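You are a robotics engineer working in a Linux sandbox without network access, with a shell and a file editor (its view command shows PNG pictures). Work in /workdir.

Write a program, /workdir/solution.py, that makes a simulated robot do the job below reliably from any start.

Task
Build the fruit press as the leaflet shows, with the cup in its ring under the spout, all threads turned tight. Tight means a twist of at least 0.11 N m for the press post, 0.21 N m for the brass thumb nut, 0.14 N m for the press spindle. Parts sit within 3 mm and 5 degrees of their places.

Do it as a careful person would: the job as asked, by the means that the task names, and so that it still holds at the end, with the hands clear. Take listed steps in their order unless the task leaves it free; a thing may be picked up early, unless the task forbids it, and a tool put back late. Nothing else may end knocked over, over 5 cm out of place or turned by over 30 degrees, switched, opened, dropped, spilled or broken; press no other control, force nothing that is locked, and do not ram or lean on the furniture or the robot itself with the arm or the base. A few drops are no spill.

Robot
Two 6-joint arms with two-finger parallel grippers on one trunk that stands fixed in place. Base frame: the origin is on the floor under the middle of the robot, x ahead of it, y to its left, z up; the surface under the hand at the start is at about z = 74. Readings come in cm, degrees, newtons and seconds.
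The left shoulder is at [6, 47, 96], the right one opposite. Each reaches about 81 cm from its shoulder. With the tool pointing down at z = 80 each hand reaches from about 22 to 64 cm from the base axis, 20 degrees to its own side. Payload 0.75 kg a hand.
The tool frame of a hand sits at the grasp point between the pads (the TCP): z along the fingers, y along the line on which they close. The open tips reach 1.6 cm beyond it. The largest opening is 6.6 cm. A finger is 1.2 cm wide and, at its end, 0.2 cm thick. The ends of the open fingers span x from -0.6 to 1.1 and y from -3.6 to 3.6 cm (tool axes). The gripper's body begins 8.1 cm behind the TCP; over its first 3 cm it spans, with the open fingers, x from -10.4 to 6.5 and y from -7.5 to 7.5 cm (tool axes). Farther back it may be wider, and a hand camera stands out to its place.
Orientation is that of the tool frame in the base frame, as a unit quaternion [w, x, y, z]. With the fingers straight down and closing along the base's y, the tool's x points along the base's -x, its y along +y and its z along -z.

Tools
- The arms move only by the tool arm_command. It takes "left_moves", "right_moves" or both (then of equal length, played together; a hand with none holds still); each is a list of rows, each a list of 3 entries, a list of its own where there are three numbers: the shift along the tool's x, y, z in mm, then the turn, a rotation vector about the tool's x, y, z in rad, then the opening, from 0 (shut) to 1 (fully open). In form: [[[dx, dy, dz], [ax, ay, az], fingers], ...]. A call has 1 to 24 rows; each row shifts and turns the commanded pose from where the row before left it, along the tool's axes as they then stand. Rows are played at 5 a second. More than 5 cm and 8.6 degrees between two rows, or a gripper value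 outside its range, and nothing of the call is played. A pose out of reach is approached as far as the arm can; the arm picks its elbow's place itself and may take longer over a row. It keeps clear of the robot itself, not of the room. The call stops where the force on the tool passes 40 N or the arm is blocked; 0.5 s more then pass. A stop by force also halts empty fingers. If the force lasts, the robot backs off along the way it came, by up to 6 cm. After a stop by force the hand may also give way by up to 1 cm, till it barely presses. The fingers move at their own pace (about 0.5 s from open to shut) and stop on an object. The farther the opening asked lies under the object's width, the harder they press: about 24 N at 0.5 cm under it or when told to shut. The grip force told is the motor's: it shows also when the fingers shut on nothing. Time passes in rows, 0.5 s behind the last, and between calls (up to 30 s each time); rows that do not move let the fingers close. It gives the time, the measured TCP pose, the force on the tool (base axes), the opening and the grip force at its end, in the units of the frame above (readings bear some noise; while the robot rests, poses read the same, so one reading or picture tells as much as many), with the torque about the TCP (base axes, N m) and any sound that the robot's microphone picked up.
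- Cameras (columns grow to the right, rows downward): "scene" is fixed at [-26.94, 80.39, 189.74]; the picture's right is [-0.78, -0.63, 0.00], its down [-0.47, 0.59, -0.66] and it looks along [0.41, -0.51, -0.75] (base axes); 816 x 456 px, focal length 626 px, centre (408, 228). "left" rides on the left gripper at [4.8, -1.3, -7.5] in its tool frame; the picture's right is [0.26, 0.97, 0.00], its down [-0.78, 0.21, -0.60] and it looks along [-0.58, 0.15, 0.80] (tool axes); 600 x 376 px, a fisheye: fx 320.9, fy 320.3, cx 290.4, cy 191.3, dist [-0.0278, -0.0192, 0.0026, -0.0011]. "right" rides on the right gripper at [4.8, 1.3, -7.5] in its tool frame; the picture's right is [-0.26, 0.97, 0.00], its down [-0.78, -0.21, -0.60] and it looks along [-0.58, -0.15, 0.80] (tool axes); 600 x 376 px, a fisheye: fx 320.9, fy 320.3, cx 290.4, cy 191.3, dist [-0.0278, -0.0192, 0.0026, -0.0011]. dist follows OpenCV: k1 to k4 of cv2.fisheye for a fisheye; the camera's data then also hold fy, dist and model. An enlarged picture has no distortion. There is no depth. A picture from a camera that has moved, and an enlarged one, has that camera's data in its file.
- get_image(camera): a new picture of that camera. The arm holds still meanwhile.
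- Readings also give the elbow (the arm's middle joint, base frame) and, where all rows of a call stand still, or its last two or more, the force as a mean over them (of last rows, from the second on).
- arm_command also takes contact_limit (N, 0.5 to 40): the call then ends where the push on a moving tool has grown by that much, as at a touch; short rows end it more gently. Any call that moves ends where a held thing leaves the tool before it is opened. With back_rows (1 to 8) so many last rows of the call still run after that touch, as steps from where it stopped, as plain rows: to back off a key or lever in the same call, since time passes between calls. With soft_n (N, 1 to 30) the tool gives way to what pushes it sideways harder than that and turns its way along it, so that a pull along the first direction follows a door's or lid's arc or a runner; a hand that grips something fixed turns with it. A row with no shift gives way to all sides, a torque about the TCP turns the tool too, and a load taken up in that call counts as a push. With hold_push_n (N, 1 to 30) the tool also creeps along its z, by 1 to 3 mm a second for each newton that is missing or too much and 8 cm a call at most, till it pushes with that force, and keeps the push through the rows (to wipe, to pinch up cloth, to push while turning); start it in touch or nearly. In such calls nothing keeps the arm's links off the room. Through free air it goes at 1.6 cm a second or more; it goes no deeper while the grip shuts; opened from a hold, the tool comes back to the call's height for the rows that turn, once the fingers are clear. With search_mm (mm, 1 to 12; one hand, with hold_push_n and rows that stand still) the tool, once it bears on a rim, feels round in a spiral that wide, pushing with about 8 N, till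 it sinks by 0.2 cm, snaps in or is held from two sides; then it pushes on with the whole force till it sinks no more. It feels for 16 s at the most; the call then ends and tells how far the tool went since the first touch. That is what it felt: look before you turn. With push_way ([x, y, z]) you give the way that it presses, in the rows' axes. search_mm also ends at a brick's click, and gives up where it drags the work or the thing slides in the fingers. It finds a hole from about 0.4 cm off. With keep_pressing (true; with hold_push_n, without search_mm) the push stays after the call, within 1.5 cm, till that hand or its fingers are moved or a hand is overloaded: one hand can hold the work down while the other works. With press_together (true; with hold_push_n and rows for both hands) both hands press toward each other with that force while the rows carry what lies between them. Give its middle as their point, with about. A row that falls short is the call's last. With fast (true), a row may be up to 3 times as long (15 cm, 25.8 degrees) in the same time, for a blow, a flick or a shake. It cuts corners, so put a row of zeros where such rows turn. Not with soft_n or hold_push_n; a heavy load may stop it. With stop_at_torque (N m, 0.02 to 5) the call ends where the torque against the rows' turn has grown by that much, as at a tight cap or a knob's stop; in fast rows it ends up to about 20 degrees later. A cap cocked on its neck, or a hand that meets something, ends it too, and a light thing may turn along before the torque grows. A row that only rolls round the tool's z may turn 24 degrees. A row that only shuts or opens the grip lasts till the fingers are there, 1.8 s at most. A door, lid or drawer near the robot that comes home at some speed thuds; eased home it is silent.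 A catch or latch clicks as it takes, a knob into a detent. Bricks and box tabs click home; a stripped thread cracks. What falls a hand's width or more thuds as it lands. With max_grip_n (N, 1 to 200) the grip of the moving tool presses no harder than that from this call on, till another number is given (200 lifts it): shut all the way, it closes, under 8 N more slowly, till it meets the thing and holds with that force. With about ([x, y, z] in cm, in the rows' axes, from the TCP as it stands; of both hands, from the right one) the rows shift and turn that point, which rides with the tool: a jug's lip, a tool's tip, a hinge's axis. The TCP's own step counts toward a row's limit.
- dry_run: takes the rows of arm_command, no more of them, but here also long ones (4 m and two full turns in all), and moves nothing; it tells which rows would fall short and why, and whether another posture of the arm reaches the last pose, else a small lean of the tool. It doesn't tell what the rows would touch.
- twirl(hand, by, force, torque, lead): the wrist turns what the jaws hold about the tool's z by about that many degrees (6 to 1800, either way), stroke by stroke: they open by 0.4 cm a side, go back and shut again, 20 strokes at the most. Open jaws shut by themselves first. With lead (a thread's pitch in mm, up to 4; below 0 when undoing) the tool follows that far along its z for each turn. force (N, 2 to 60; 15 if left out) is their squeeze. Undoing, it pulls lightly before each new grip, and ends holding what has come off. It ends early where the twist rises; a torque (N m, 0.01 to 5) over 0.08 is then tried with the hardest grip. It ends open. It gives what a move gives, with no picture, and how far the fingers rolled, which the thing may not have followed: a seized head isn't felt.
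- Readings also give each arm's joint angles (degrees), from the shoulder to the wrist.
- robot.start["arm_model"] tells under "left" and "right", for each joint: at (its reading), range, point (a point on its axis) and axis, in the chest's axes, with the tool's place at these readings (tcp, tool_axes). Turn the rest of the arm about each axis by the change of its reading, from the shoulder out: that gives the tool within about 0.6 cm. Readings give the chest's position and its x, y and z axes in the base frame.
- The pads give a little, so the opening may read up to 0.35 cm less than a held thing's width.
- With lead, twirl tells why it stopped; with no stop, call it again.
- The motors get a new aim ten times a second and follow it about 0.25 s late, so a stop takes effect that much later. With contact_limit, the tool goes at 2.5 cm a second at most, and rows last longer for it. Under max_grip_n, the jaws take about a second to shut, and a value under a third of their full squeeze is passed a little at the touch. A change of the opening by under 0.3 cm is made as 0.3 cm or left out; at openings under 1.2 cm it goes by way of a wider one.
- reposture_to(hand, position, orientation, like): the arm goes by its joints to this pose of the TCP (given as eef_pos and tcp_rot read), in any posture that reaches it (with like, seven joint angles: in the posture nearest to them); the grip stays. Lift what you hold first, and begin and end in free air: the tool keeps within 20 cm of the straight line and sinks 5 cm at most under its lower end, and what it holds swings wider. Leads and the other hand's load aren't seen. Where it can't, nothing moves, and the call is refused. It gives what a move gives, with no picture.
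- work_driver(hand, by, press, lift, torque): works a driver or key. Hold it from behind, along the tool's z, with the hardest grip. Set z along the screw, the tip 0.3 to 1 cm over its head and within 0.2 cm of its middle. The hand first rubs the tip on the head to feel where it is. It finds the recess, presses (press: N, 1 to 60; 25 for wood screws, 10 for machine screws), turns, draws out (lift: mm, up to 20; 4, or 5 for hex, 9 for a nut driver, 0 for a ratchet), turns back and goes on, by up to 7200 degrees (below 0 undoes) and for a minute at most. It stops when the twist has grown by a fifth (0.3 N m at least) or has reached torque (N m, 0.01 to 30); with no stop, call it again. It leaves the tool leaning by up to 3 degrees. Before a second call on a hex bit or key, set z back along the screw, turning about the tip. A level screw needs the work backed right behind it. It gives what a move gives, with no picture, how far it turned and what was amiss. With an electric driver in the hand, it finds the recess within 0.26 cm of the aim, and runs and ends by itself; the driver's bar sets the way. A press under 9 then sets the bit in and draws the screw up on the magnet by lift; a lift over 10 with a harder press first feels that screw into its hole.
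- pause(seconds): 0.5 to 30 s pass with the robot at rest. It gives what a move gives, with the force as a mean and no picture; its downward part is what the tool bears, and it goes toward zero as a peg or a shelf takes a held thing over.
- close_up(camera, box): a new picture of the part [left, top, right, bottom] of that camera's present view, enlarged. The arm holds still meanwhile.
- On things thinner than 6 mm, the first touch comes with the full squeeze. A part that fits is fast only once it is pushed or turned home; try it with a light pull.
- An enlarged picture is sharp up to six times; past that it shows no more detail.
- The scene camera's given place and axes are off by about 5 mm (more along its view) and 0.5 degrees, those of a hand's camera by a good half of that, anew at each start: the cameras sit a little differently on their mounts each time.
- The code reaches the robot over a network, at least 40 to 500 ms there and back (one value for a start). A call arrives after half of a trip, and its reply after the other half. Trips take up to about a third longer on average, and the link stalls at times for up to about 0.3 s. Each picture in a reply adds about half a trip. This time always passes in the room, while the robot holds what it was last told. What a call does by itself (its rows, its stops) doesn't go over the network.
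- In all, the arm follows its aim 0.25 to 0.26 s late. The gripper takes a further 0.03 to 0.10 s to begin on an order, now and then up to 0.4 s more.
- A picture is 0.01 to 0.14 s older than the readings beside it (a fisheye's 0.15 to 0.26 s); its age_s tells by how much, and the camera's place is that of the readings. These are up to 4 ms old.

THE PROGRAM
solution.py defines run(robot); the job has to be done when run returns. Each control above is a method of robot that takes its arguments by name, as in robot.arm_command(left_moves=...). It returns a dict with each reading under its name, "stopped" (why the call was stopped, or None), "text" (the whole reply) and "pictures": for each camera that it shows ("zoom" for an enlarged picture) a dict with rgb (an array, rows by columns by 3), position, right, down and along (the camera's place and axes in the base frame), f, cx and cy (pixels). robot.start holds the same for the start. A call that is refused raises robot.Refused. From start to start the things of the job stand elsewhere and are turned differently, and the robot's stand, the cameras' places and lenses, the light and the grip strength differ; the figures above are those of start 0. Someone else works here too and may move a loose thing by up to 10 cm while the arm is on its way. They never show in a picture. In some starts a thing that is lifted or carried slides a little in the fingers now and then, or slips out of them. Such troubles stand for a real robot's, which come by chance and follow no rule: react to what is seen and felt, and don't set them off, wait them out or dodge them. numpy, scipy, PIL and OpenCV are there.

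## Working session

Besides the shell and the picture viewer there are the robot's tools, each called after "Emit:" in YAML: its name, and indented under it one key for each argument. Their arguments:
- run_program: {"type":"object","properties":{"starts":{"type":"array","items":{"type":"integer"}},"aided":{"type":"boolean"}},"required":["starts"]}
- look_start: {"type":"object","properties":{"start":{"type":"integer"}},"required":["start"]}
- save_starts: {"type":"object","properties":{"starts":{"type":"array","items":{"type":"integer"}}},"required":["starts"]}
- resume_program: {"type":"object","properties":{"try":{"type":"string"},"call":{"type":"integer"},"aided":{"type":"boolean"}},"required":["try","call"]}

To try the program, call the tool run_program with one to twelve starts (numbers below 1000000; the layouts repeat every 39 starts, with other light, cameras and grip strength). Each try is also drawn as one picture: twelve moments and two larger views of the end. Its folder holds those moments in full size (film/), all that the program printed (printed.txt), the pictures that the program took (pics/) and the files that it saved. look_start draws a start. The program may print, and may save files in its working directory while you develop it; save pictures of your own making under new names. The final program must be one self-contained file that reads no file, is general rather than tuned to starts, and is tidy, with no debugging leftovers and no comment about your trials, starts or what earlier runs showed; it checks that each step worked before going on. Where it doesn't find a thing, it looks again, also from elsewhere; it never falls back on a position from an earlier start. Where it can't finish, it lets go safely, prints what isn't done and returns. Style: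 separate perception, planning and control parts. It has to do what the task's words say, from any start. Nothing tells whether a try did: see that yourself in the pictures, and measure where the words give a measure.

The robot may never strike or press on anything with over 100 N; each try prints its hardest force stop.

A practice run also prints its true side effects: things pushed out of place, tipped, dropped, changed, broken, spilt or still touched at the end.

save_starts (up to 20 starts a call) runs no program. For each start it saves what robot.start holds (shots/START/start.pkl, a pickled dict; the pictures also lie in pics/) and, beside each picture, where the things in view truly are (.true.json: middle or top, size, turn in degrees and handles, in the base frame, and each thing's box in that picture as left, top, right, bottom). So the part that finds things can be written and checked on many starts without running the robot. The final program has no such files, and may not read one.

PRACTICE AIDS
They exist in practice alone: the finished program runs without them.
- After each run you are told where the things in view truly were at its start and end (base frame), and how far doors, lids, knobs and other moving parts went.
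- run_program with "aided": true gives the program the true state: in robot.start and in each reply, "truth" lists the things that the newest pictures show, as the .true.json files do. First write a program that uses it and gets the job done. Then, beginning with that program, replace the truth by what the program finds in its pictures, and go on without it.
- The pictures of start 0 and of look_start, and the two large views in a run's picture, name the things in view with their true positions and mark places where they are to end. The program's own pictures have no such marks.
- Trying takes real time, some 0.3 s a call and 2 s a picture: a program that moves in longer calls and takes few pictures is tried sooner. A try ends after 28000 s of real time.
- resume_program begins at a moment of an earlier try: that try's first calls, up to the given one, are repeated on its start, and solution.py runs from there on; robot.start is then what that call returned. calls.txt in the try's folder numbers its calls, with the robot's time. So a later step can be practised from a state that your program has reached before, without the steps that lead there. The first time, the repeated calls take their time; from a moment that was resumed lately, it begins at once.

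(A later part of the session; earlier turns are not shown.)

Emit:
run_program:
  starts: [6,9,15,18,27,31,32,37,30,38,13,10]
  aided: true

```text
start 6: the program ran to its end; ended at 1543 s after 735 calls; force stops 0; side effects: none; picture: runs/040_start6/film.png
truly, at the start (base frame, cm): oak stave middle [45.2, 36.4, 79.7], turned -90.0 degrees; oak stave middle [45.2, 32.2, 79.7], turned -90.0 degrees; oak stave middle [45.2, 28.0, 79.7], turned -90.0 degrees; oak stave middle [45.2, 23.8, 79.7], turned -90.0 degrees; oak stave middle [45.2, 19.6, 79.7], turned -90.0 degrees; oak stave middle [50.8, 36.4, 79.7], turned -90.0 degrees; oak stave middle [50.8, 32.2, 79.7], turned -90.0 degrees; oak stave middle [50.8, 28.0, 79.7], turned -90.0 degrees; oak stave middle [50.8, 23.8, 79.7], turned -90.0 degrees; oak stave middle [50.8, 19.6, 79.7], turned -90.0 degrees; basket hoop middle [58.6, -24.8, 74.8], turned 113.0 degrees; pressing ram middle [34.1, 23.9, 79.6], turned 51.0 degrees; press yoke middle [29.5, -33.8, 75.0], turned -86.0 degrees; enamel juice cup middle [65.9, 34.9, 75.7], turned -21.0 degrees; press post middle [37.8, -19.4, 83.7], turned -78.0 degrees; brass thumb nut middle [38.8, -24.2, 77.5], turned -78.0 degrees
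truly, at the end (base frame, cm): oak stave middle [46.0, -5.9, 84.6], turned -90.0 degrees; oak stave middle [49.5, -4.8, 84.6], turned 126.0 degrees; oak stave middle [51.6, -1.8, 84.6], turned 162.0 degrees; oak stave middle [51.6, 1.8, 84.6], turned -162.0 degrees; oak stave middle [49.5, 4.7, 84.6], turned -126.0 degrees; oak stave middle [46.0, 5.9, 84.6], turned -90.0 degrees; oak stave middle [42.5, 4.8, 84.6], turned -54.0 degrees; oak stave middle [40.4, 1.8, 84.6], turned 162.0 degrees; oak stave middle [40.4, -1.8, 84.6], turned -162.0 degrees; oak stave middle [42.6, -4.7, 84.6], turned -126.0 degrees; basket hoop middle [46.0, -0.1, 88.9], turned -180.0 degrees; pressing ram middle [46.0, -0.1, 85.3], turned -19.0 degrees; press yoke middle [46.1, 0.1, 93.2], turned -90.0 degrees; enamel juice cup middle [65.9, 34.9, 75.7], turned -21.0 degrees; press post middle [46.0, -10.8, 87.9], turned -23.0 degrees; brass thumb nut middle [40.0, -22.0, 78.3], turned -26.0 degrees
survey 146; s54 60; s18 30; s-18 40; s-54 41; s-90 43; s-126 33; s-162 40; s162 50; s126 32; s90 36; hoop 40; ram 53; leftpost 289; rightpost 281; yoke 42;  STOP 596 held thing left tool; ; 
 FAIL leftnut 596 Again: the nut 1 has left the fingers.

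 FAIL leftnut 627 Again: the nut 1 is not found.

 FAIL leftnut 653 Again: the nut 1 is not found.

 FAIL leftnut 679 Again: the nut 1 is not found.

 FAIL leftnut 705 Again: the nut 1 is not found.

 FAIL leftnut 731 Not done, since the nut 1 is not found: left nut, right nut, spindle, cup.

calls 735 cpu 108

start 9: the program ran to its end; ended at 2625 s after 1200 calls; force stops 0; side effects: none; picture: runs/040_start9/film.png
truly, at the start (base frame, cm): oak stave middle [49.7, 34.8, 79.7], turned -92.0 degrees; oak stave middle [49.5, 30.6, 79.7], turned -92.0 degrees; oak stave middle [49.4, 26.4, 79.7], turned -92.0 degrees; oak stave middle [49.3, 22.2, 79.7], turned -92.0 degrees; oak stave middle [49.1, 18.0, 79.7], turned -92.0 degrees; oak stave middle [55.3, 34.6, 79.7], turned -92.0 degrees; oak stave middle [55.1, 30.4, 79.7], turned -92.0 degrees; oak stave middle [55.0, 26.2, 79.7], turned -92.0 degrees; oak stave middle [54.9, 22.0, 79.7], turned -92.0 degrees; oak stave middle [54.7, 17.8, 79.7], turned -92.0 degrees; basket hoop middle [58.9, -34.7, 74.8], turned -163.0 degrees; pressing ram middle [37.4, 33.8, 79.6], turned 119.0 degrees; press yoke middle [33.5, -33.8, 75.0], turned -90.0 degrees; enamel juice cup middle [54.3, 43.3, 75.7], turned -128.0 degrees; press post middle [44.3, -20.3, 83.7], turned -102.0 degrees; brass thumb nut middle [43.2, -25.1, 77.5], turned -102.0 degrees
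truly, at the end (base frame, cm): 
survey 142; s54 63; s18 47; s-18 179; s-54 110; s-90 37; s-126 37; s-162 39; s162 52; s126 31; s90 37; hoop 32; ram 40; leftpost 313; rightpost 296; yoke 40; leftnut 338; rightnut 308; spindle 367; 
 FAIL cup 1161 Again: the cup has to be found again: it is no longer where it was.
cup 66; 
calls 1200 cpu 123

start 15: the program ran to its end; ended at 1512 s after 734 calls; force stops 0; side effects: none; picture: runs/040_start15/film.png
truly, at the start (base frame, cm): oak stave middle [50.7, 43.0, 79.7], turned -56.0 degrees; oak stave middle [53.0, 39.5, 79.7], turned -56.0 degrees; oak stave middle [55.4, 36.1, 79.7], turned -56.0 degrees; oak stave middle [57.7, 32.6, 79.7], turned -56.0 degrees; oak stave middle [60.1, 29.1, 79.7], turned -56.0 degrees; oak stave middle [55.3, 46.1, 79.7], turned -56.0 degrees; oak stave middle [57.7, 42.7, 79.7], turned -56.0 degrees; oak stave middle [60.0, 39.2, 79.7], turned -56.0 degrees; oak stave middle [62.3, 35.7, 79.7], turned -56.0 degrees; oak stave middle [64.7, 32.2, 79.7], turned -56.0 degrees; basket hoop middle [53.9, -14.9, 74.8], turned 0.0 degrees; pressing ram middle [34.8, 33.3, 79.6], turned 80.0 degrees; press yoke middle [28.4, -21.8, 75.0], turned -101.0 degrees; enamel juice cup middle [46.0, 58.7, 75.7], turned -28.0 degrees; press post middle [39.5, -7.8, 83.7], turned -96.0 degrees; brass thumb nut middle [39.0, -12.7, 77.5], turned -96.0 degrees
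truly, at the end (base frame, cm): oak stave middle [46.0, 4.1, 84.6], turned 90.0 degrees; oak stave middle [51.6, 8.2, 84.6], turned -18.0 degrees; oak stave middle [49.5, 5.2, 84.6], turned 126.0 degrees; oak stave middle [51.6, 11.8, 84.6], turned 18.0 degrees; oak stave middle [49.5, 14.7, 84.6], turned 54.0 degrees; oak stave middle [40.4, 11.8, 84.6], turned -18.0 degrees; oak stave middle [40.4, 8.2, 84.6], turned 18.0 degrees; oak stave middle [42.6, 5.2, 84.6], turned 54.0 degrees; oak stave middle [42.6, 14.8, 84.6], turned -54.0 degrees; oak stave middle [46.0, 15.9, 84.6], turned -90.0 degrees; basket hoop middle [46.2, 9.9, 88.9], turned -1.0 degrees; pressing ram middle [46.2, 9.9, 85.3], turned -164.0 degrees; press yoke middle [46.1, 10.1, 93.2], turned 90.0 degrees; enamel juice cup middle [46.0, 58.7, 75.7], turned -28.0 degrees; press post middle [46.0, 20.8, 87.9], turned -59.0 degrees; brass thumb nut middle [59.5, 23.2, 74.7], turned -65.0 degrees
survey 144; s54 45; s18 33; s-18 33; s-54 44; s-90 36; s-126 34; s-162 43; s162 28; s126 31; s90 43; hoop 33; ram 47; leftpost 260; rightpost 261; yoke 46;  HEARD 589 thud; 
 FAIL leftnut 596 Again: the nut 1 has to be found again: it is not seen in its place.

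 FAIL leftnut 625 Again: the nut 1 is not found.

 FAIL leftnut 652 Again: the nut 1 is not found.

 FAIL leftnut 678 Again: the nut 1 is not found.

 FAIL leftnut 704 Again: the nut 1 is not found.

 FAIL leftnut 730 Not done, since the nut 1 is not found: left nut, right nut, spindle, cup.

calls 734 cpu 115

start 18: the program ran to its end; ended at 2127 s after 1046 calls; force stops 0; side effects: none; picture: runs/040_start18/film.png
truly, at the start (base frame, cm): oak stave middle [47.8, 45.2, 79.7], turned -91.0 degrees; oak stave middle [47.7, 41.0, 79.7], turned -91.0 degrees; oak stave middle [47.6, 36.8, 79.7], turned -91.0 degrees; oak stave middle [47.5, 32.6, 79.7], turned -91.0 degrees; oak stave middle [47.4, 28.4, 79.7], turned -91.0 degrees; oak stave middle [53.4, 45.0, 79.7], turned -91.0 degrees; oak stave middle [53.3, 40.8, 79.7], turned -91.0 degrees; oak stave middle [53.2, 36.6, 79.7], turned -91.0 degrees; oak stave middle [53.1, 32.4, 79.7], turned -91.0 degrees; oak stave middle [53.0, 28.2, 79.7], turned -91.0 degrees; basket hoop middle [51.7, -21.0, 74.8], turned 0.0 degrees; pressing ram middle [33.3, 25.8, 79.6], turned -83.0 degrees; press yoke middle [29.3, -34.4, 75.0], turned 79.0 degrees; enamel juice cup middle [31.3, 41.2, 75.7], turned 32.0 degrees; press post middle [38.1, -13.0, 83.7], turned -88.0 degrees; brass thumb nut middle [38.2, -17.9, 77.5], turned -88.0 degrees
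truly, at the end (base frame, cm): oak stave middle [40.3, 3.1, 84.6], turned -162.0 degrees; oak stave middle [42.5, 0.2, 84.6], turned -126.0 degrees; oak stave middle [49.5, 0.2, 84.6], turned 126.0 degrees; oak stave middle [51.7, 6.8, 84.6], turned -162.0 degrees; oak stave middle [49.4, 9.8, 84.6], turned -126.0 degrees; oak stave middle [46.0, 10.9, 84.6], turned 90.0 degrees; oak stave middle [42.5, 9.8, 84.6], turned 126.0 degrees; oak stave middle [40.4, 6.8, 84.6], turned 162.0 degrees; oak stave middle [46.0, -0.9, 84.6], turned -90.0 degrees; oak stave middle [51.6, 3.2, 84.6], turned 162.0 degrees; basket hoop middle [45.9, 5.1, 88.9], turned 0.0 degrees; pressing ram middle [46.1, 4.9, 85.3], turned 159.0 degrees; press yoke middle [46.0, 5.0, 93.2], turned 90.0 degrees; enamel juice cup middle [33.7, 4.8, 76.9], turned -47.0 degrees; press post middle [46.0, 15.8, 87.9], turned -31.0 degrees; brass thumb nut middle [46.0, -5.8, 94.6], turned -30.0 degrees
survey 136; s54 36; s18 30; s-18 37; s-54 43; s-90 32; s-126 33; s-162 40; s162 30; s126 40; s90 35; hoop 36; ram 50; leftpost 244; rightpost 293; yoke 48; leftnut 266; rightnut 337; spindle 252; cup 39; 
calls 1046 cpu 117

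start 27: the program ran to its end; ended at 2316 s after 1047 calls; force stops 1, the hardest at 40 N; side effects: none; picture: runs/040_start27/film.png
truly, at the start (base frame, cm): oak stave middle [49.4, 39.3, 79.7], turned -108.0 degrees; oak stave middle [48.1, 35.3, 79.7], turned -108.0 degrees; oak stave middle [46.8, 31.3, 79.7], turned -108.0 degrees; oak stave middle [45.5, 27.3, 79.7], turned -108.0 degrees; oak stave middle [44.2, 23.3, 79.7], turned -108.0 degrees; oak stave middle [54.7, 37.6, 79.7], turned -108.0 degrees; oak stave middle [53.4, 33.6, 79.7], turned -108.0 degrees; oak stave middle [52.2, 29.6, 79.7], turned -108.0 degrees; oak stave middle [50.9, 25.6, 79.7], turned -108.0 degrees; oak stave middle [49.6, 21.6, 79.7], turned -108.0 degrees; basket hoop middle [52.4, -28.9, 74.8], turned -100.0 degrees; pressing ram middle [29.8, 28.1, 79.6], turned -128.0 degrees; press yoke middle [25.4, -32.9, 75.0], turned 97.0 degrees; enamel juice cup middle [29.4, 41.2, 75.7], turned -178.0 degrees; press post middle [34.2, -22.2, 83.7], turned -84.0 degrees; brass thumb nut middle [34.7, -27.1, 77.5], turned -84.0 degrees
truly, at the end (base frame, cm): oak stave middle [41.0, -5.9, 84.6], turned -90.0 degrees; oak stave middle [37.6, -4.8, 84.6], turned -126.0 degrees; oak stave middle [46.7, 1.8, 84.6], turned -162.0 degrees; oak stave middle [44.4, 4.7, 84.6], turned -126.0 degrees; oak stave middle [41.0, 5.9, 84.6], turned 90.0 degrees; oak stave middle [37.5, 4.8, 84.6], turned -54.0 degrees; oak stave middle [35.4, 1.9, 84.6], turned 162.0 degrees; oak stave middle [35.4, -1.8, 84.6], turned -162.0 degrees; oak stave middle [46.6, -1.8, 84.6], turned 162.0 degrees; basket hoop middle [40.9, -0.1, 88.9], turned 0.0 degrees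; pressing ram middle [41.0, -0.2, 85.3], turned 82.0 degrees; press yoke middle [41.0, 0.1, 93.2], turned 90.0 degrees; enamel juice cup middle [28.9, -0.2, 76.9], turned -78.0 degrees; press post middle [41.0, 10.8, 87.9], turned -150.0 degrees; brass thumb nut middle [41.0, 10.8, 94.6], turned -5.0 degrees; press post middle [41.0, -10.8, 87.9], turned 180.0 degrees
survey 139; s54 39; s18 33; s-18 45; s-54 43; s-90 54; s-126 36; s-162 62; s162 42; s126 28; s90 42; hoop 36; ram 55; leftpost 267; rightpost 294; yoke 63; leftnut 286; rightnut 356;  STOP 867 arm was blocked (hand ;  STOP 871 F 40 N (readings are f; spindle 273; cup 52; 
calls 1047 cpu 123

start 31: the program ran to its end; ended at 2458 s after 1181 calls; force stops 0; side effects: none; picture: runs/040_start31/film.png
truly, at the start (base frame, cm): oak stave middle [61.7, 49.6, 79.7], turned -111.0 degrees; oak stave middle [60.2, 45.7, 79.7], turned -111.0 degrees; oak stave middle [58.6, 41.8, 79.7], turned -111.0 degrees; oak stave middle [57.1, 37.8, 79.7], turned -111.0 degrees; oak stave middle [55.6, 33.9, 79.7], turned -111.0 degrees; oak stave middle [66.9, 47.6, 79.7], turned -111.0 degrees; oak stave middle [65.4, 43.7, 79.7], turned -111.0 degrees; oak stave middle [63.9, 39.8, 79.7], turned -111.0 degrees; oak stave middle [62.4, 35.8, 79.7], turned -111.0 degrees; oak stave middle [60.9, 31.9, 79.7], turned -111.0 degrees; basket hoop middle [68.5, -18.4, 74.8], turned -14.0 degrees; pressing ram middle [43.2, 36.1, 79.6], turned 177.0 degrees; press yoke middle [40.5, -17.5, 75.0], turned -90.0 degrees; enamel juice cup middle [43.0, 51.5, 75.7], turned -13.0 degrees; press post middle [48.5, -9.5, 83.7], turned -90.0 degrees; brass thumb nut middle [48.5, -14.4, 77.5], turned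 -90.0 degrees
truly, at the end (base frame, cm): oak stave middle [56.0, 4.1, 84.6], turned -90.0 degrees; oak stave middle [61.6, 11.8, 84.6], turned -162.0 degrees; oak stave middle [59.5, 5.2, 84.6], turned 126.0 degrees; oak stave middle [61.6, 8.2, 84.6], turned 162.0 degrees; oak stave middle [59.5, 14.7, 84.6], turned -126.0 degrees; oak stave middle [56.0, 15.9, 84.6], turned -90.0 degrees; oak stave middle [52.5, 14.8, 84.6], turned -54.0 degrees; oak stave middle [50.4, 11.9, 84.6], turned 162.0 degrees; oak stave middle [50.4, 8.2, 84.6], turned -162.0 degrees; oak stave middle [52.5, 5.3, 84.6], turned -126.0 degrees; basket hoop middle [56.0, 10.0, 88.9], turned 180.0 degrees; pressing ram middle [56.1, 10.1, 85.3], turned -104.0 degrees; press yoke middle [56.1, 10.0, 93.2], turned -90.0 degrees; enamel juice cup middle [43.9, 9.9, 76.9], turned 88.0 degrees; press post middle [56.0, 20.8, 87.9], turned -134.0 degrees; brass thumb nut middle [56.0, 20.8, 94.6], turned 7.0 degrees
survey 146; s54 61; s18 27; s-18 36; s-54 48; s-90 51; s-126 33; s-162 31; s162 34; s126 26; s90 32; hoop 74; ram 56; leftpost 269; rightpost 310; yoke 76; leftnut 311; rightnut 351; spindle 405; cup 46; 
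calls 1181 cpu 118

start 32: the program ran to its end; ended at 2338 s after 1017 calls; force stops 0; side effects: none; picture: runs/040_start32/film.png
truly, at the start (base frame, cm): oak stave middle [51.9, 31.4, 79.7], turned -101.0 degrees; oak stave middle [51.0, 27.3, 79.7], turned -101.0 degrees; oak stave middle [50.2, 23.2, 79.7], turned -101.0 degrees; oak stave middle [49.4, 19.1, 79.7], turned -101.0 degrees; oak stave middle [48.5, 15.0, 79.7], turned -101.0 degrees; oak stave middle [57.4, 30.3, 79.7], turned -101.0 degrees; oak stave middle [56.5, 26.2, 79.7], turned -101.0 degrees; oak stave middle [55.7, 22.1, 79.7], turned -101.0 degrees; oak stave middle [54.9, 18.0, 79.7], turned -101.0 degrees; oak stave middle [54.0, 13.9, 79.7], turned -101.0 degrees; basket hoop middle [52.5, -27.8, 74.8], turned -178.0 degrees; pressing ram middle [30.2, 18.0, 79.6], turned -142.0 degrees; press yoke middle [25.9, -36.4, 75.0], turned -86.0 degrees; enamel juice cup middle [37.4, 29.8, 75.7], turned -7.0 degrees; press post middle [33.8, -26.6, 83.7], turned -92.0 degrees; brass thumb nut middle [33.7, -31.5, 77.5], turned -92.0 degrees
truly, at the end (base frame, cm): oak stave middle [41.0, -10.9, 84.6], turned 90.0 degrees; oak stave middle [44.4, -9.8, 84.6], turned -54.0 degrees; oak stave middle [46.6, -6.8, 84.6], turned 162.0 degrees; oak stave middle [46.6, -3.2, 84.6], turned -162.0 degrees; oak stave middle [44.5, -0.3, 84.6], turned -126.0 degrees; oak stave middle [41.0, 0.9, 84.6], turned -90.0 degrees; oak stave middle [37.6, -0.2, 84.6], turned 126.0 degrees; oak stave middle [35.4, -3.2, 84.6], turned 162.0 degrees; oak stave middle [35.4, -6.8, 84.6], turned -161.0 degrees; oak stave middle [37.6, -9.8, 84.6], turned -126.0 degrees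; basket hoop middle [40.8, -5.1, 88.9], turned -180.0 degrees; pressing ram middle [41.0, -5.1, 85.3], turned 169.0 degrees; press yoke middle [41.1, -4.9, 93.2], turned -90.0 degrees; enamel juice cup middle [28.7, -5.2, 76.9], turned -47.0 degrees; press post middle [41.0, 5.8, 87.9], turned -170.0 degrees; brass thumb nut middle [41.0, 5.8, 94.6], turned 5.0 degrees
survey 154; s54 41; s18 36; s-18 54; s-54 39; s-90 54; s-126 35; s-162 42; s162 33; s126 41; s90 41; hoop 38; ram 48; leftpost 317; rightpost 276; yoke 40; leftnut 285; rightnut 364; spindle 284; cup 42; 
calls 1017 cpu 129

start 37: the program ran to its end; ended at 2645 s after 1074 calls; force stops 1, the hardest at 40 N; side effects: none; picture: runs/040_start37/film.png
truly, at the start (base frame, cm): oak stave middle [43.4, 45.5, 79.7], turned -93.0 degrees; oak stave middle [43.2, 41.3, 79.7], turned -93.0 degrees; oak stave middle [43.0, 37.1, 79.7], turned -93.0 degrees; oak stave middle [42.8, 32.9, 79.7], turned -93.0 degrees; oak stave middle [42.6, 28.7, 79.7], turned -93.0 degrees; oak stave middle [49.0, 45.2, 79.7], turned -93.0 degrees; oak stave middle [48.8, 41.0, 79.7], turned -93.0 degrees; oak stave middle [48.6, 36.8, 79.7], turned -93.0 degrees; oak stave middle [48.4, 32.6, 79.7], turned -93.0 degrees; oak stave middle [48.1, 28.4, 79.7], turned -93.0 degrees; basket hoop middle [56.2, -14.8, 74.8], turned 88.0 degrees; pressing ram middle [40.9, 56.4, 79.6], turned -126.0 degrees; press yoke middle [31.0, -20.0, 75.0], turned -90.0 degrees; enamel juice cup middle [66.1, 43.1, 75.7], turned -33.0 degrees; press post middle [37.3, -9.0, 83.7], turned -84.0 degrees; brass thumb nut middle [37.7, -13.8, 77.5], turned -84.0 degrees
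truly, at the end (base frame, cm): oak stave middle [42.5, 5.3, 84.6], turned -126.0 degrees; oak stave middle [46.0, 4.1, 84.6], turned -90.0 degrees; oak stave middle [49.5, 5.3, 84.6], turned -54.0 degrees; oak stave middle [51.7, 11.8, 84.6], turned -162.0 degrees; oak stave middle [49.5, 14.8, 84.6], turned 54.0 degrees; oak stave middle [46.0, 15.9, 84.6], turned 90.0 degrees; oak stave middle [42.5, 14.8, 84.6], turned 126.0 degrees; oak stave middle [40.4, 11.8, 84.6], turned 162.0 degrees; oak stave middle [40.4, 8.2, 84.6], turned -163.0 degrees; oak stave middle [51.6, 8.2, 84.6], turned 162.0 degrees; basket hoop middle [46.0, 10.1, 88.9], turned -180.0 degrees; pressing ram middle [46.0, 10.0, 85.3], turned 77.0 degrees; press yoke middle [46.1, 10.0, 93.2], turned 90.0 degrees; enamel juice cup middle [34.0, 9.9, 76.9], turned -42.0 degrees; press post middle [46.0, 20.8, 87.9], turned 146.0 degrees; brass thumb nut middle [46.0, 20.8, 94.6], turned -26.0 degrees
survey 162; s54 74; s18 37; s-18 41; s-54 39; s-90 39; s-126 39; s-162 33; s162 41; s126 42; s90 50; hoop 46; 
 FAIL ram 295 Again: the ram has to be found again: it is no longer where it was.
ram 59; leftpost 325; rightpost 290;  STOP 559 F 40 N (readings are f; 
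 FAIL yoke 559 Again: the yoke has to be found again: the fingers missed it.
yoke 115; leftnut 399; rightnut 368; spindle 319; cup 51; 
calls 1074 cpu 124

start 30: the program ran to its end; ended at 2394 s after 1125 calls; force stops 1, the hardest at 40 N; side effects: none; picture: runs/040_start30/film.png
truly, at the start (base frame, cm): oak stave middle [49.2, 50.6, 79.7], turned -85.0 degrees; oak stave middle [49.6, 46.4, 79.7], turned -85.0 degrees; oak stave middle [49.9, 42.3, 79.7], turned -85.0 degrees; oak stave middle [50.3, 38.1, 79.7], turned -85.0 degrees; oak stave middle [50.6, 33.9, 79.7], turned -85.0 degrees; oak stave middle [54.8, 51.1, 79.7], turned -85.0 degrees; oak stave middle [55.2, 46.9, 79.7], turned -85.0 degrees; oak stave middle [55.5, 42.7, 79.7], turned -85.0 degrees; oak stave middle [55.9, 38.5, 79.7], turned -85.0 degrees; oak stave middle [56.2, 34.3, 79.7], turned -85.0 degrees; basket hoop middle [60.5, -11.2, 74.8], turned -11.0 degrees; pressing ram middle [37.7, 52.3, 79.6], turned 31.0 degrees; press yoke middle [37.4, -23.0, 75.0], turned 101.0 degrees; enamel juice cup middle [67.0, 54.4, 75.7], turned -10.0 degrees; press post middle [46.6, -9.7, 83.7], turned -89.0 degrees; brass thumb nut middle [46.7, -14.6, 77.5], turned -89.0 degrees
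truly, at the end (base frame, cm): oak stave middle [47.5, 10.2, 84.6], turned -126.0 degrees; oak stave middle [51.0, 9.1, 84.6], turned 90.0 degrees; oak stave middle [56.6, 13.2, 84.6], turned -17.0 degrees; oak stave middle [56.7, 16.8, 84.6], turned -162.0 degrees; oak stave middle [54.5, 19.8, 84.6], turned -126.0 degrees; oak stave middle [51.0, 20.9, 84.6], turned 90.0 degrees; oak stave middle [47.5, 19.8, 84.6], turned 126.0 degrees; oak stave middle [45.4, 16.8, 84.6], turned 162.0 degrees; oak stave middle [45.3, 13.2, 84.6], turned -162.0 degrees; oak stave middle [54.5, 10.2, 84.6], turned -54.0 degrees; basket hoop middle [51.0, 15.0, 88.9], turned 0.0 degrees; pressing ram middle [51.1, 15.0, 85.3], turned 2.0 degrees; press yoke middle [51.0, 15.0, 93.2], turned 90.0 degrees; enamel juice cup middle [38.9, 14.8, 76.9], turned -79.0 degrees; press post middle [51.0, 25.8, 87.9], turned 174.0 degrees; brass thumb nut middle [51.0, 25.8, 94.6], turned 152.0 degrees
survey 136; s54 39; s18 28; s-18 30; s-54 37; s-90 44; s-126 36; s-162 25; s162 37; s126 33; s90 40; hoop 60; ram 44; leftpost 279; rightpost 288; yoke 90;  STOP 665 F 40 N (readings are f; leftnut 319; rightnut 299; spindle 330; cup 52; 
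calls 1125 cpu 154

start 38: the program ran to its end; ended at 2541 s after 1121 calls; force stops 0; side effects: none; picture: runs/040_start38/film.png
truly, at the start (base frame, cm): oak stave middle [54.9, 55.0, 79.7], turned -93.0 degrees; oak stave middle [54.7, 50.8, 79.7], turned -93.0 degrees; oak stave middle [54.5, 46.6, 79.7], turned -93.0 degrees; oak stave middle [54.3, 42.4, 79.7], turned -93.0 degrees; oak stave middle [54.1, 38.2, 79.7], turned -93.0 degrees; oak stave middle [60.5, 54.7, 79.7], turned -93.0 degrees; oak stave middle [60.3, 50.5, 79.7], turned -93.0 degrees; oak stave middle [60.1, 46.3, 79.7], turned -93.0 degrees; oak stave middle [59.9, 42.1, 79.7], turned -93.0 degrees; oak stave middle [59.7, 37.9, 79.7], turned -93.0 degrees; basket hoop middle [65.1, -12.9, 74.8], turned -24.0 degrees; pressing ram middle [42.8, 36.3, 79.6], turned 170.0 degrees; press yoke middle [39.2, -15.0, 75.0], turned 92.0 degrees; enamel juice cup middle [73.0, 20.5, 75.7], turned -40.0 degrees; press post middle [47.7, -4.2, 83.7], turned -91.0 degrees; brass thumb nut middle [47.7, -9.1, 77.5], turned -91.0 degrees
truly, at the end (base frame, cm): oak stave middle [61.7, 16.8, 84.6], turned -162.0 degrees; oak stave middle [56.0, 9.1, 84.6], turned -90.0 degrees; oak stave middle [59.5, 10.2, 84.6], turned 125.0 degrees; oak stave middle [61.6, 13.1, 84.6], turned -18.0 degrees; oak stave middle [59.5, 19.8, 84.6], turned -126.0 degrees; oak stave middle [56.1, 20.9, 84.6], turned -90.0 degrees; oak stave middle [52.6, 19.8, 84.6], turned 126.0 degrees; oak stave middle [50.4, 16.8, 84.6], turned 162.0 degrees; oak stave middle [50.4, 13.2, 84.6], turned -162.0 degrees; oak stave middle [52.6, 10.2, 84.6], turned -126.0 degrees; basket hoop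 middle [56.1, 15.0, 88.9], turned 0.0 degrees; pressing ram middle [56.2, 15.0, 85.3], turned 50.0 degrees; press yoke middle [56.1, 15.0, 93.2], turned 90.0 degrees; enamel juice cup middle [43.7, 14.9, 76.9], turned 177.0 degrees; press post middle [56.0, 25.8, 87.9], turned -134.0 degrees; brass thumb nut middle [56.0, 25.8, 94.6], turned -47.0 degrees
survey 214; s54 37; s18 45; s-18 39; s-54 38; s-90 36; s-126 31; s-162 32; s162 36; s126 50; s90 35; hoop 73; ram 47; leftpost 272; rightpost 295; yoke 48; leftnut 276; rightnut 416; 
 FAIL spindle 901 Again: the way is out of the left arm's reach.
spindle 339; cup 39; 
calls 1121 cpu 140

start 13: the program ran to its end; ended at 2334 s after 1048 calls; force stops 0; side effects: none; picture: runs/040_start13/film.png
truly, at the start (base frame, cm): oak stave middle [43.2, 42.8, 79.7], turned -87.0 degrees; oak stave middle [43.4, 38.6, 79.7], turned -87.0 degrees; oak stave middle [43.7, 34.4, 79.7], turned -87.0 degrees; oak stave middle [43.9, 30.2, 79.7], turned -87.0 degrees; oak stave middle [44.2, 26.0, 79.7], turned -87.0 degrees; oak stave middle [48.7, 43.1, 79.7], turned -87.0 degrees; oak stave middle [49.0, 38.9, 79.7], turned -87.0 degrees; oak stave middle [49.2, 34.7, 79.7], turned -87.0 degrees; oak stave middle [49.5, 30.5, 79.7], turned -87.0 degrees; oak stave middle [49.7, 26.3, 79.7], turned -87.0 degrees; basket hoop middle [54.1, -33.2, 74.8], turned 110.0 degrees; pressing ram middle [32.2, 27.1, 79.6], turned 106.0 degrees; press yoke middle [29.0, -25.7, 75.0], turned -96.0 degrees; enamel juice cup middle [62.0, 23.3, 75.7], turned 151.0 degrees; press post middle [38.7, -17.6, 83.7], turned -93.0 degrees; brass thumb nut middle [38.4, -22.5, 77.5], turned -93.0 degrees
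truly, at the end (base frame, cm): oak stave middle [46.0, -0.9, 84.6], turned 90.0 degrees; oak stave middle [49.5, 0.2, 84.6], turned -54.0 degrees; oak stave middle [51.6, 3.2, 84.6], turned 162.0 degrees; oak stave middle [51.6, 6.8, 84.6], turned -162.0 degrees; oak stave middle [49.5, 9.8, 84.6], turned -126.0 degrees; oak stave middle [46.0, 10.9, 84.6], turned 90.0 degrees; oak stave middle [42.6, 9.8, 84.6], turned 126.0 degrees; oak stave middle [40.4, 6.9, 84.6], turned 162.0 degrees; oak stave middle [40.5, 3.2, 84.6], turned -162.0 degrees; oak stave middle [42.6, 0.2, 84.6], turned -126.0 degrees; basket hoop middle [46.1, 5.2, 88.9], turned -180.0 degrees; pressing ram middle [46.1, 4.9, 85.3], turned -54.0 degrees; press yoke middle [46.1, 5.0, 93.2], turned 90.0 degrees; enamel juice cup middle [33.8, 4.8, 76.9], turned 161.0 degrees; press post middle [46.0, 15.8, 87.9], turned -161.0 degrees; brass thumb nut middle [46.0, 15.8, 94.6], turned 31.0 degrees
survey 148; s54 65; s18 32; s-18 45; s-54 34; s-90 47; s-126 41; s-162 31; s162 43; s126 36; s90 46; hoop 37; ram 47; leftpost 272; rightpost 329; yoke 48; leftnut 297; rightnut 313; spindle 338; cup 51; 
calls 1048 cpu 119

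start 10: the program ran to its end; ended at 1662 s after 776 calls; force stops 0; side effects: none; picture: runs/040_start10/film.png
truly, at the start (base frame, cm): oak stave middle [41.8, 52.6, 79.7], turned -92.0 degrees; oak stave middle [41.7, 48.4, 79.7], turned -92.0 degrees; oak stave middle [41.6, 44.2, 79.7], turned -92.0 degrees; oak stave middle [41.5, 40.0, 79.7], turned -92.0 degrees; oak stave middle [41.4, 35.8, 79.7], turned -92.0 degrees; oak stave middle [47.4, 52.4, 79.7], turned -92.0 degrees; oak stave middle [47.3, 48.2, 79.7], turned -92.0 degrees; oak stave middle [47.2, 44.1, 79.7], turned -92.0 degrees; oak stave middle [47.1, 39.9, 79.7], turned -92.0 degrees; oak stave middle [47.0, 35.7, 79.7], turned -92.0 degrees; basket hoop middle [52.9, -22.1, 74.8], turned 93.0 degrees; pressing ram middle [29.0, 48.9, 79.6], turned 115.0 degrees; press yoke middle [29.9, -27.1, 75.0], turned 89.0 degrees; enamel juice cup middle [55.8, 63.8, 75.7], turned -102.0 degrees; press post middle [37.3, -7.6, 83.7], turned -93.0 degrees; brass thumb nut middle [37.1, -12.5, 77.5], turned -93.0 degrees
truly, at the end (base frame, cm): oak stave middle [46.0, 9.1, 84.6], turned -90.0 degrees; oak stave middle [49.5, 10.2, 84.6], turned 125.0 degrees; oak stave middle [51.6, 13.1, 84.6], turned 162.0 degrees; oak stave middle [51.6, 16.8, 84.6], turned 18.0 degrees; oak stave middle [49.5, 19.8, 84.6], turned -126.0 degrees; oak stave middle [46.0, 20.9, 84.6], turned 90.0 degrees; oak stave middle [42.6, 19.8, 84.6], turned 126.0 degrees; oak stave middle [40.4, 16.8, 84.6], turned 162.0 degrees; oak stave middle [40.4, 13.1, 84.6], turned -162.0 degrees; oak stave middle [42.6, 10.3, 84.6], turned -126.0 degrees; basket hoop middle [46.0, 14.9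, 88.9], turned 2.0 degrees; pressing ram middle [46.0, 14.9, 85.3], turned -164.0 degrees; press yoke middle [46.1, 14.9, 93.2], turned 90.0 degrees; enamel juice cup middle [55.8, 63.8, 75.7], turned -102.0 degrees; press post middle [46.0, 25.8, 87.9], turned -30.0 degrees; brass thumb nut middle [64.9, 51.9, 75.5], turned -9.0 degrees
survey 139; s54 48; s18 32; s-18 35; s-54 48; s-90 37; s-126 27; s-162 35; s162 30; s126 37; s90 44; hoop 68; ram 42; leftpost 267; rightpost 286; yoke 105;  HEARD 630 thud; 
 FAIL leftnut 637 Again: the nut 1 has to be found again: it is not seen in its place.

 FAIL leftnut 664 Again: the nut 1 is not found.

 FAIL leftnut 691 Again: the nut 1 is not found.

 FAIL leftnut 717 Again: the nut 1 is not found.

 FAIL leftnut 743 Again: the nut 1 is not found.

 FAIL leftnut 770 Not done, since the nut 1 is not found: left nut, right nut, spindle, cup.

calls 776 cpu 125
```

```bash
cd /workdir; for s in 15 10 6; do echo "== $s"; awk '/DONE yoke/{f=1} f{print; n++} /trouble/&&f{exit}' runs/040_start$s/notes.txt | grep -v "anchor\|side view" | cut -c1-210 | head -32; done
```

```text
== 15
[570] DONE yoke 
[570] pick nut 1 left cost=0.95 gap=0.55 width=3.00 at=[-0.06  0.    1.13] tilt=34.96
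[575] locate post rack support=0.88 colour=0.92 seen=104 err=[ 0.01 -0.09  0.03  0.08 -0.02  0.17]
[575] locate nut 1 support=0.93 colour=0.67 seen=42 err=[-0.01 -0.02 -0.01 -0.24  0.02 -0.  ]
[577] approach 0 off=0.11 miss=[-0.01  0.1   0.03] force=[-1.3  3.2  1. ]
[578] closed nut 1 width=2.91 wanted=3.00 error=[ 0.06  0.03 -0.08 -0.08  0.08 -0.05] grip=33.20
[579] lifted rise=[ 0.09 -0.29  3.11] force=[ 2.3 -4.8 -1.6]
[579] seat left nut cost=0.22 seat=0
[585] measure nut 1 left support=0.79 seen=49 err=[-0.14 -0.01 -0.07 -0.02  0.   -0.01]
[585] measure nut 1 right support=0.79 seen=49 err=[-0.14 -0.01 -0.07 -0.02  0.   -0.01]
[586] approach 0 off=0.05 miss=[ 0.03 -0.03  0.19] force=[-0.1  0.3  0.6]
[587] pushed goal=-0.50 lag=0.19 at=[ 0.25 -0.06 -0.   -0.27 -1.12 -0.34] force=[ 0.2 -0.5  5.7]
[593] measure nut 1 left support=0.24 seen=65 err=[ 0.    0.23 -1.89 -2.9   6.36 -0.01]
[593] measure nut 1 right support=0.24 seen=65 err=[ 0.    0.23 -1.89 -2.9   6.36 -0.01]
[596] measure nut 1 left support=0.18 seen=82 err=[ 0.01 -0.03 -1.09 -0.25 -1.63  0.  ]
[596] measure nut 1 right support=0.18 seen=82 err=[ 0.01 -0.03 -1.09 -0.25 -1.63  0.  ]
[596] trouble the nut 1 has to be found again: it is not seen in its place 
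== 10
[609] DONE yoke 
[609] pick nut 1 left cost=0.83 gap=0.55 width=3.00 at=[-0.05  0.    1.14] tilt=29.87
[614] locate post rack support=0.85 colour=0.95 seen=101 err=[ 0.    0.02 -0.02  0.15 -0.04 -0.09]
[614] locate nut 1 support=0.85 colour=1.00 seen=41 err=[-0.   -0.02  0.   -0.24  0.05 -0.  ]
[616] approach 0 off=0.24 miss=[ 0.24  0.03 -0.02] force=[-3.1  6.2  1.4]
[617] approach 1 off=0.12 miss=[ 0.08  0.09 -0.02] force=[-2.3  5.7  0.6]
[618] closed nut 1 width=2.92 wanted=3.00 error=[ 0.05  0.11 -0.    0.06  0.1   0.14] grip=27.40
[619] lifted rise=[ 0.04 -0.17  2.77] force=[ 1.1  0.3 -2.6]
[619] seat left nut cost=0.16 seat=0
[625] measure nut 1 left support=0.82 seen=41 err=[-0.15  0.03 -0.    0.35 -0.05  0.01]
[625] measure nut 1 right support=0.82 seen=41 err=[-0.15  0.03 -0.    0.35 -0.05  0.01]
[626] approach 0 off=0.22 miss=[ 0.2  -0.06  0.22] force=[0.1 0.1 0.9]
[627] approach 1 off=0.07 miss=[ 0.07 -0.03  0.22] force=[ 0.  -0.3  0.7]
[628] pushed goal=-0.50 lag=0.22 at=[ 0.34 -0.07  0.12 -0.12 -0.81 -0.21] force=[-2.   0.5  9.2]
[634] measure nut 1 left support=0.23 seen=66 err=[-0.06 -0.13 -1.93 -7.83 -0.94  0.  ]
[634] measure nut 1 right support=0.23 seen=66 err=[-0.06 -0.13 -1.93 -7.83 -0.94  0.  ]
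[637] measure nut 1 left support=0.22 seen=67 err=[-0.26  0.01 -1.87 -1.03 -3.1   0.01]
[637] measure nut 1 right support=0.22 seen=67 err=[-0.26  0.01 -1.87 -1.03 -3.1   0.01]
[637] trouble the nut 1 has to be found again: it is not seen in its place 
== 6
[588] DONE yoke 
[588] pick nut 1 right cost=1.27 gap=0.55 width=3.00 at=[-0.07  0.    1.12] tilt=44.83
[590] locate post rack support=0.85 colour=0.93 seen=100 err=[ 0.16  0.05  0.    0.06 -0.12  0.05]
[590] locate nut 1 support=0.91 colour=1.00 seen=47 err=[-0.02 -0.01  0.01 -0.07 -0.07  0.  ]
[592] approach 0 off=0.10 miss=[0.09 0.03 0.02] force=[ 1.  -0.1  0.6]
[593] closed nut 1 width=2.85 wanted=3.00 error=[-0.01 -0.09 -0.02  0.14 -0.02 -0.08] grip=33.30
[594] lifted rise=[-0.02  0.07  2.73] force=[ 2.7  0.5 -3.2]
[594] seat left nut cost=0.35 seat=0
[596] trouble the nut 1 has left the fingers 
```

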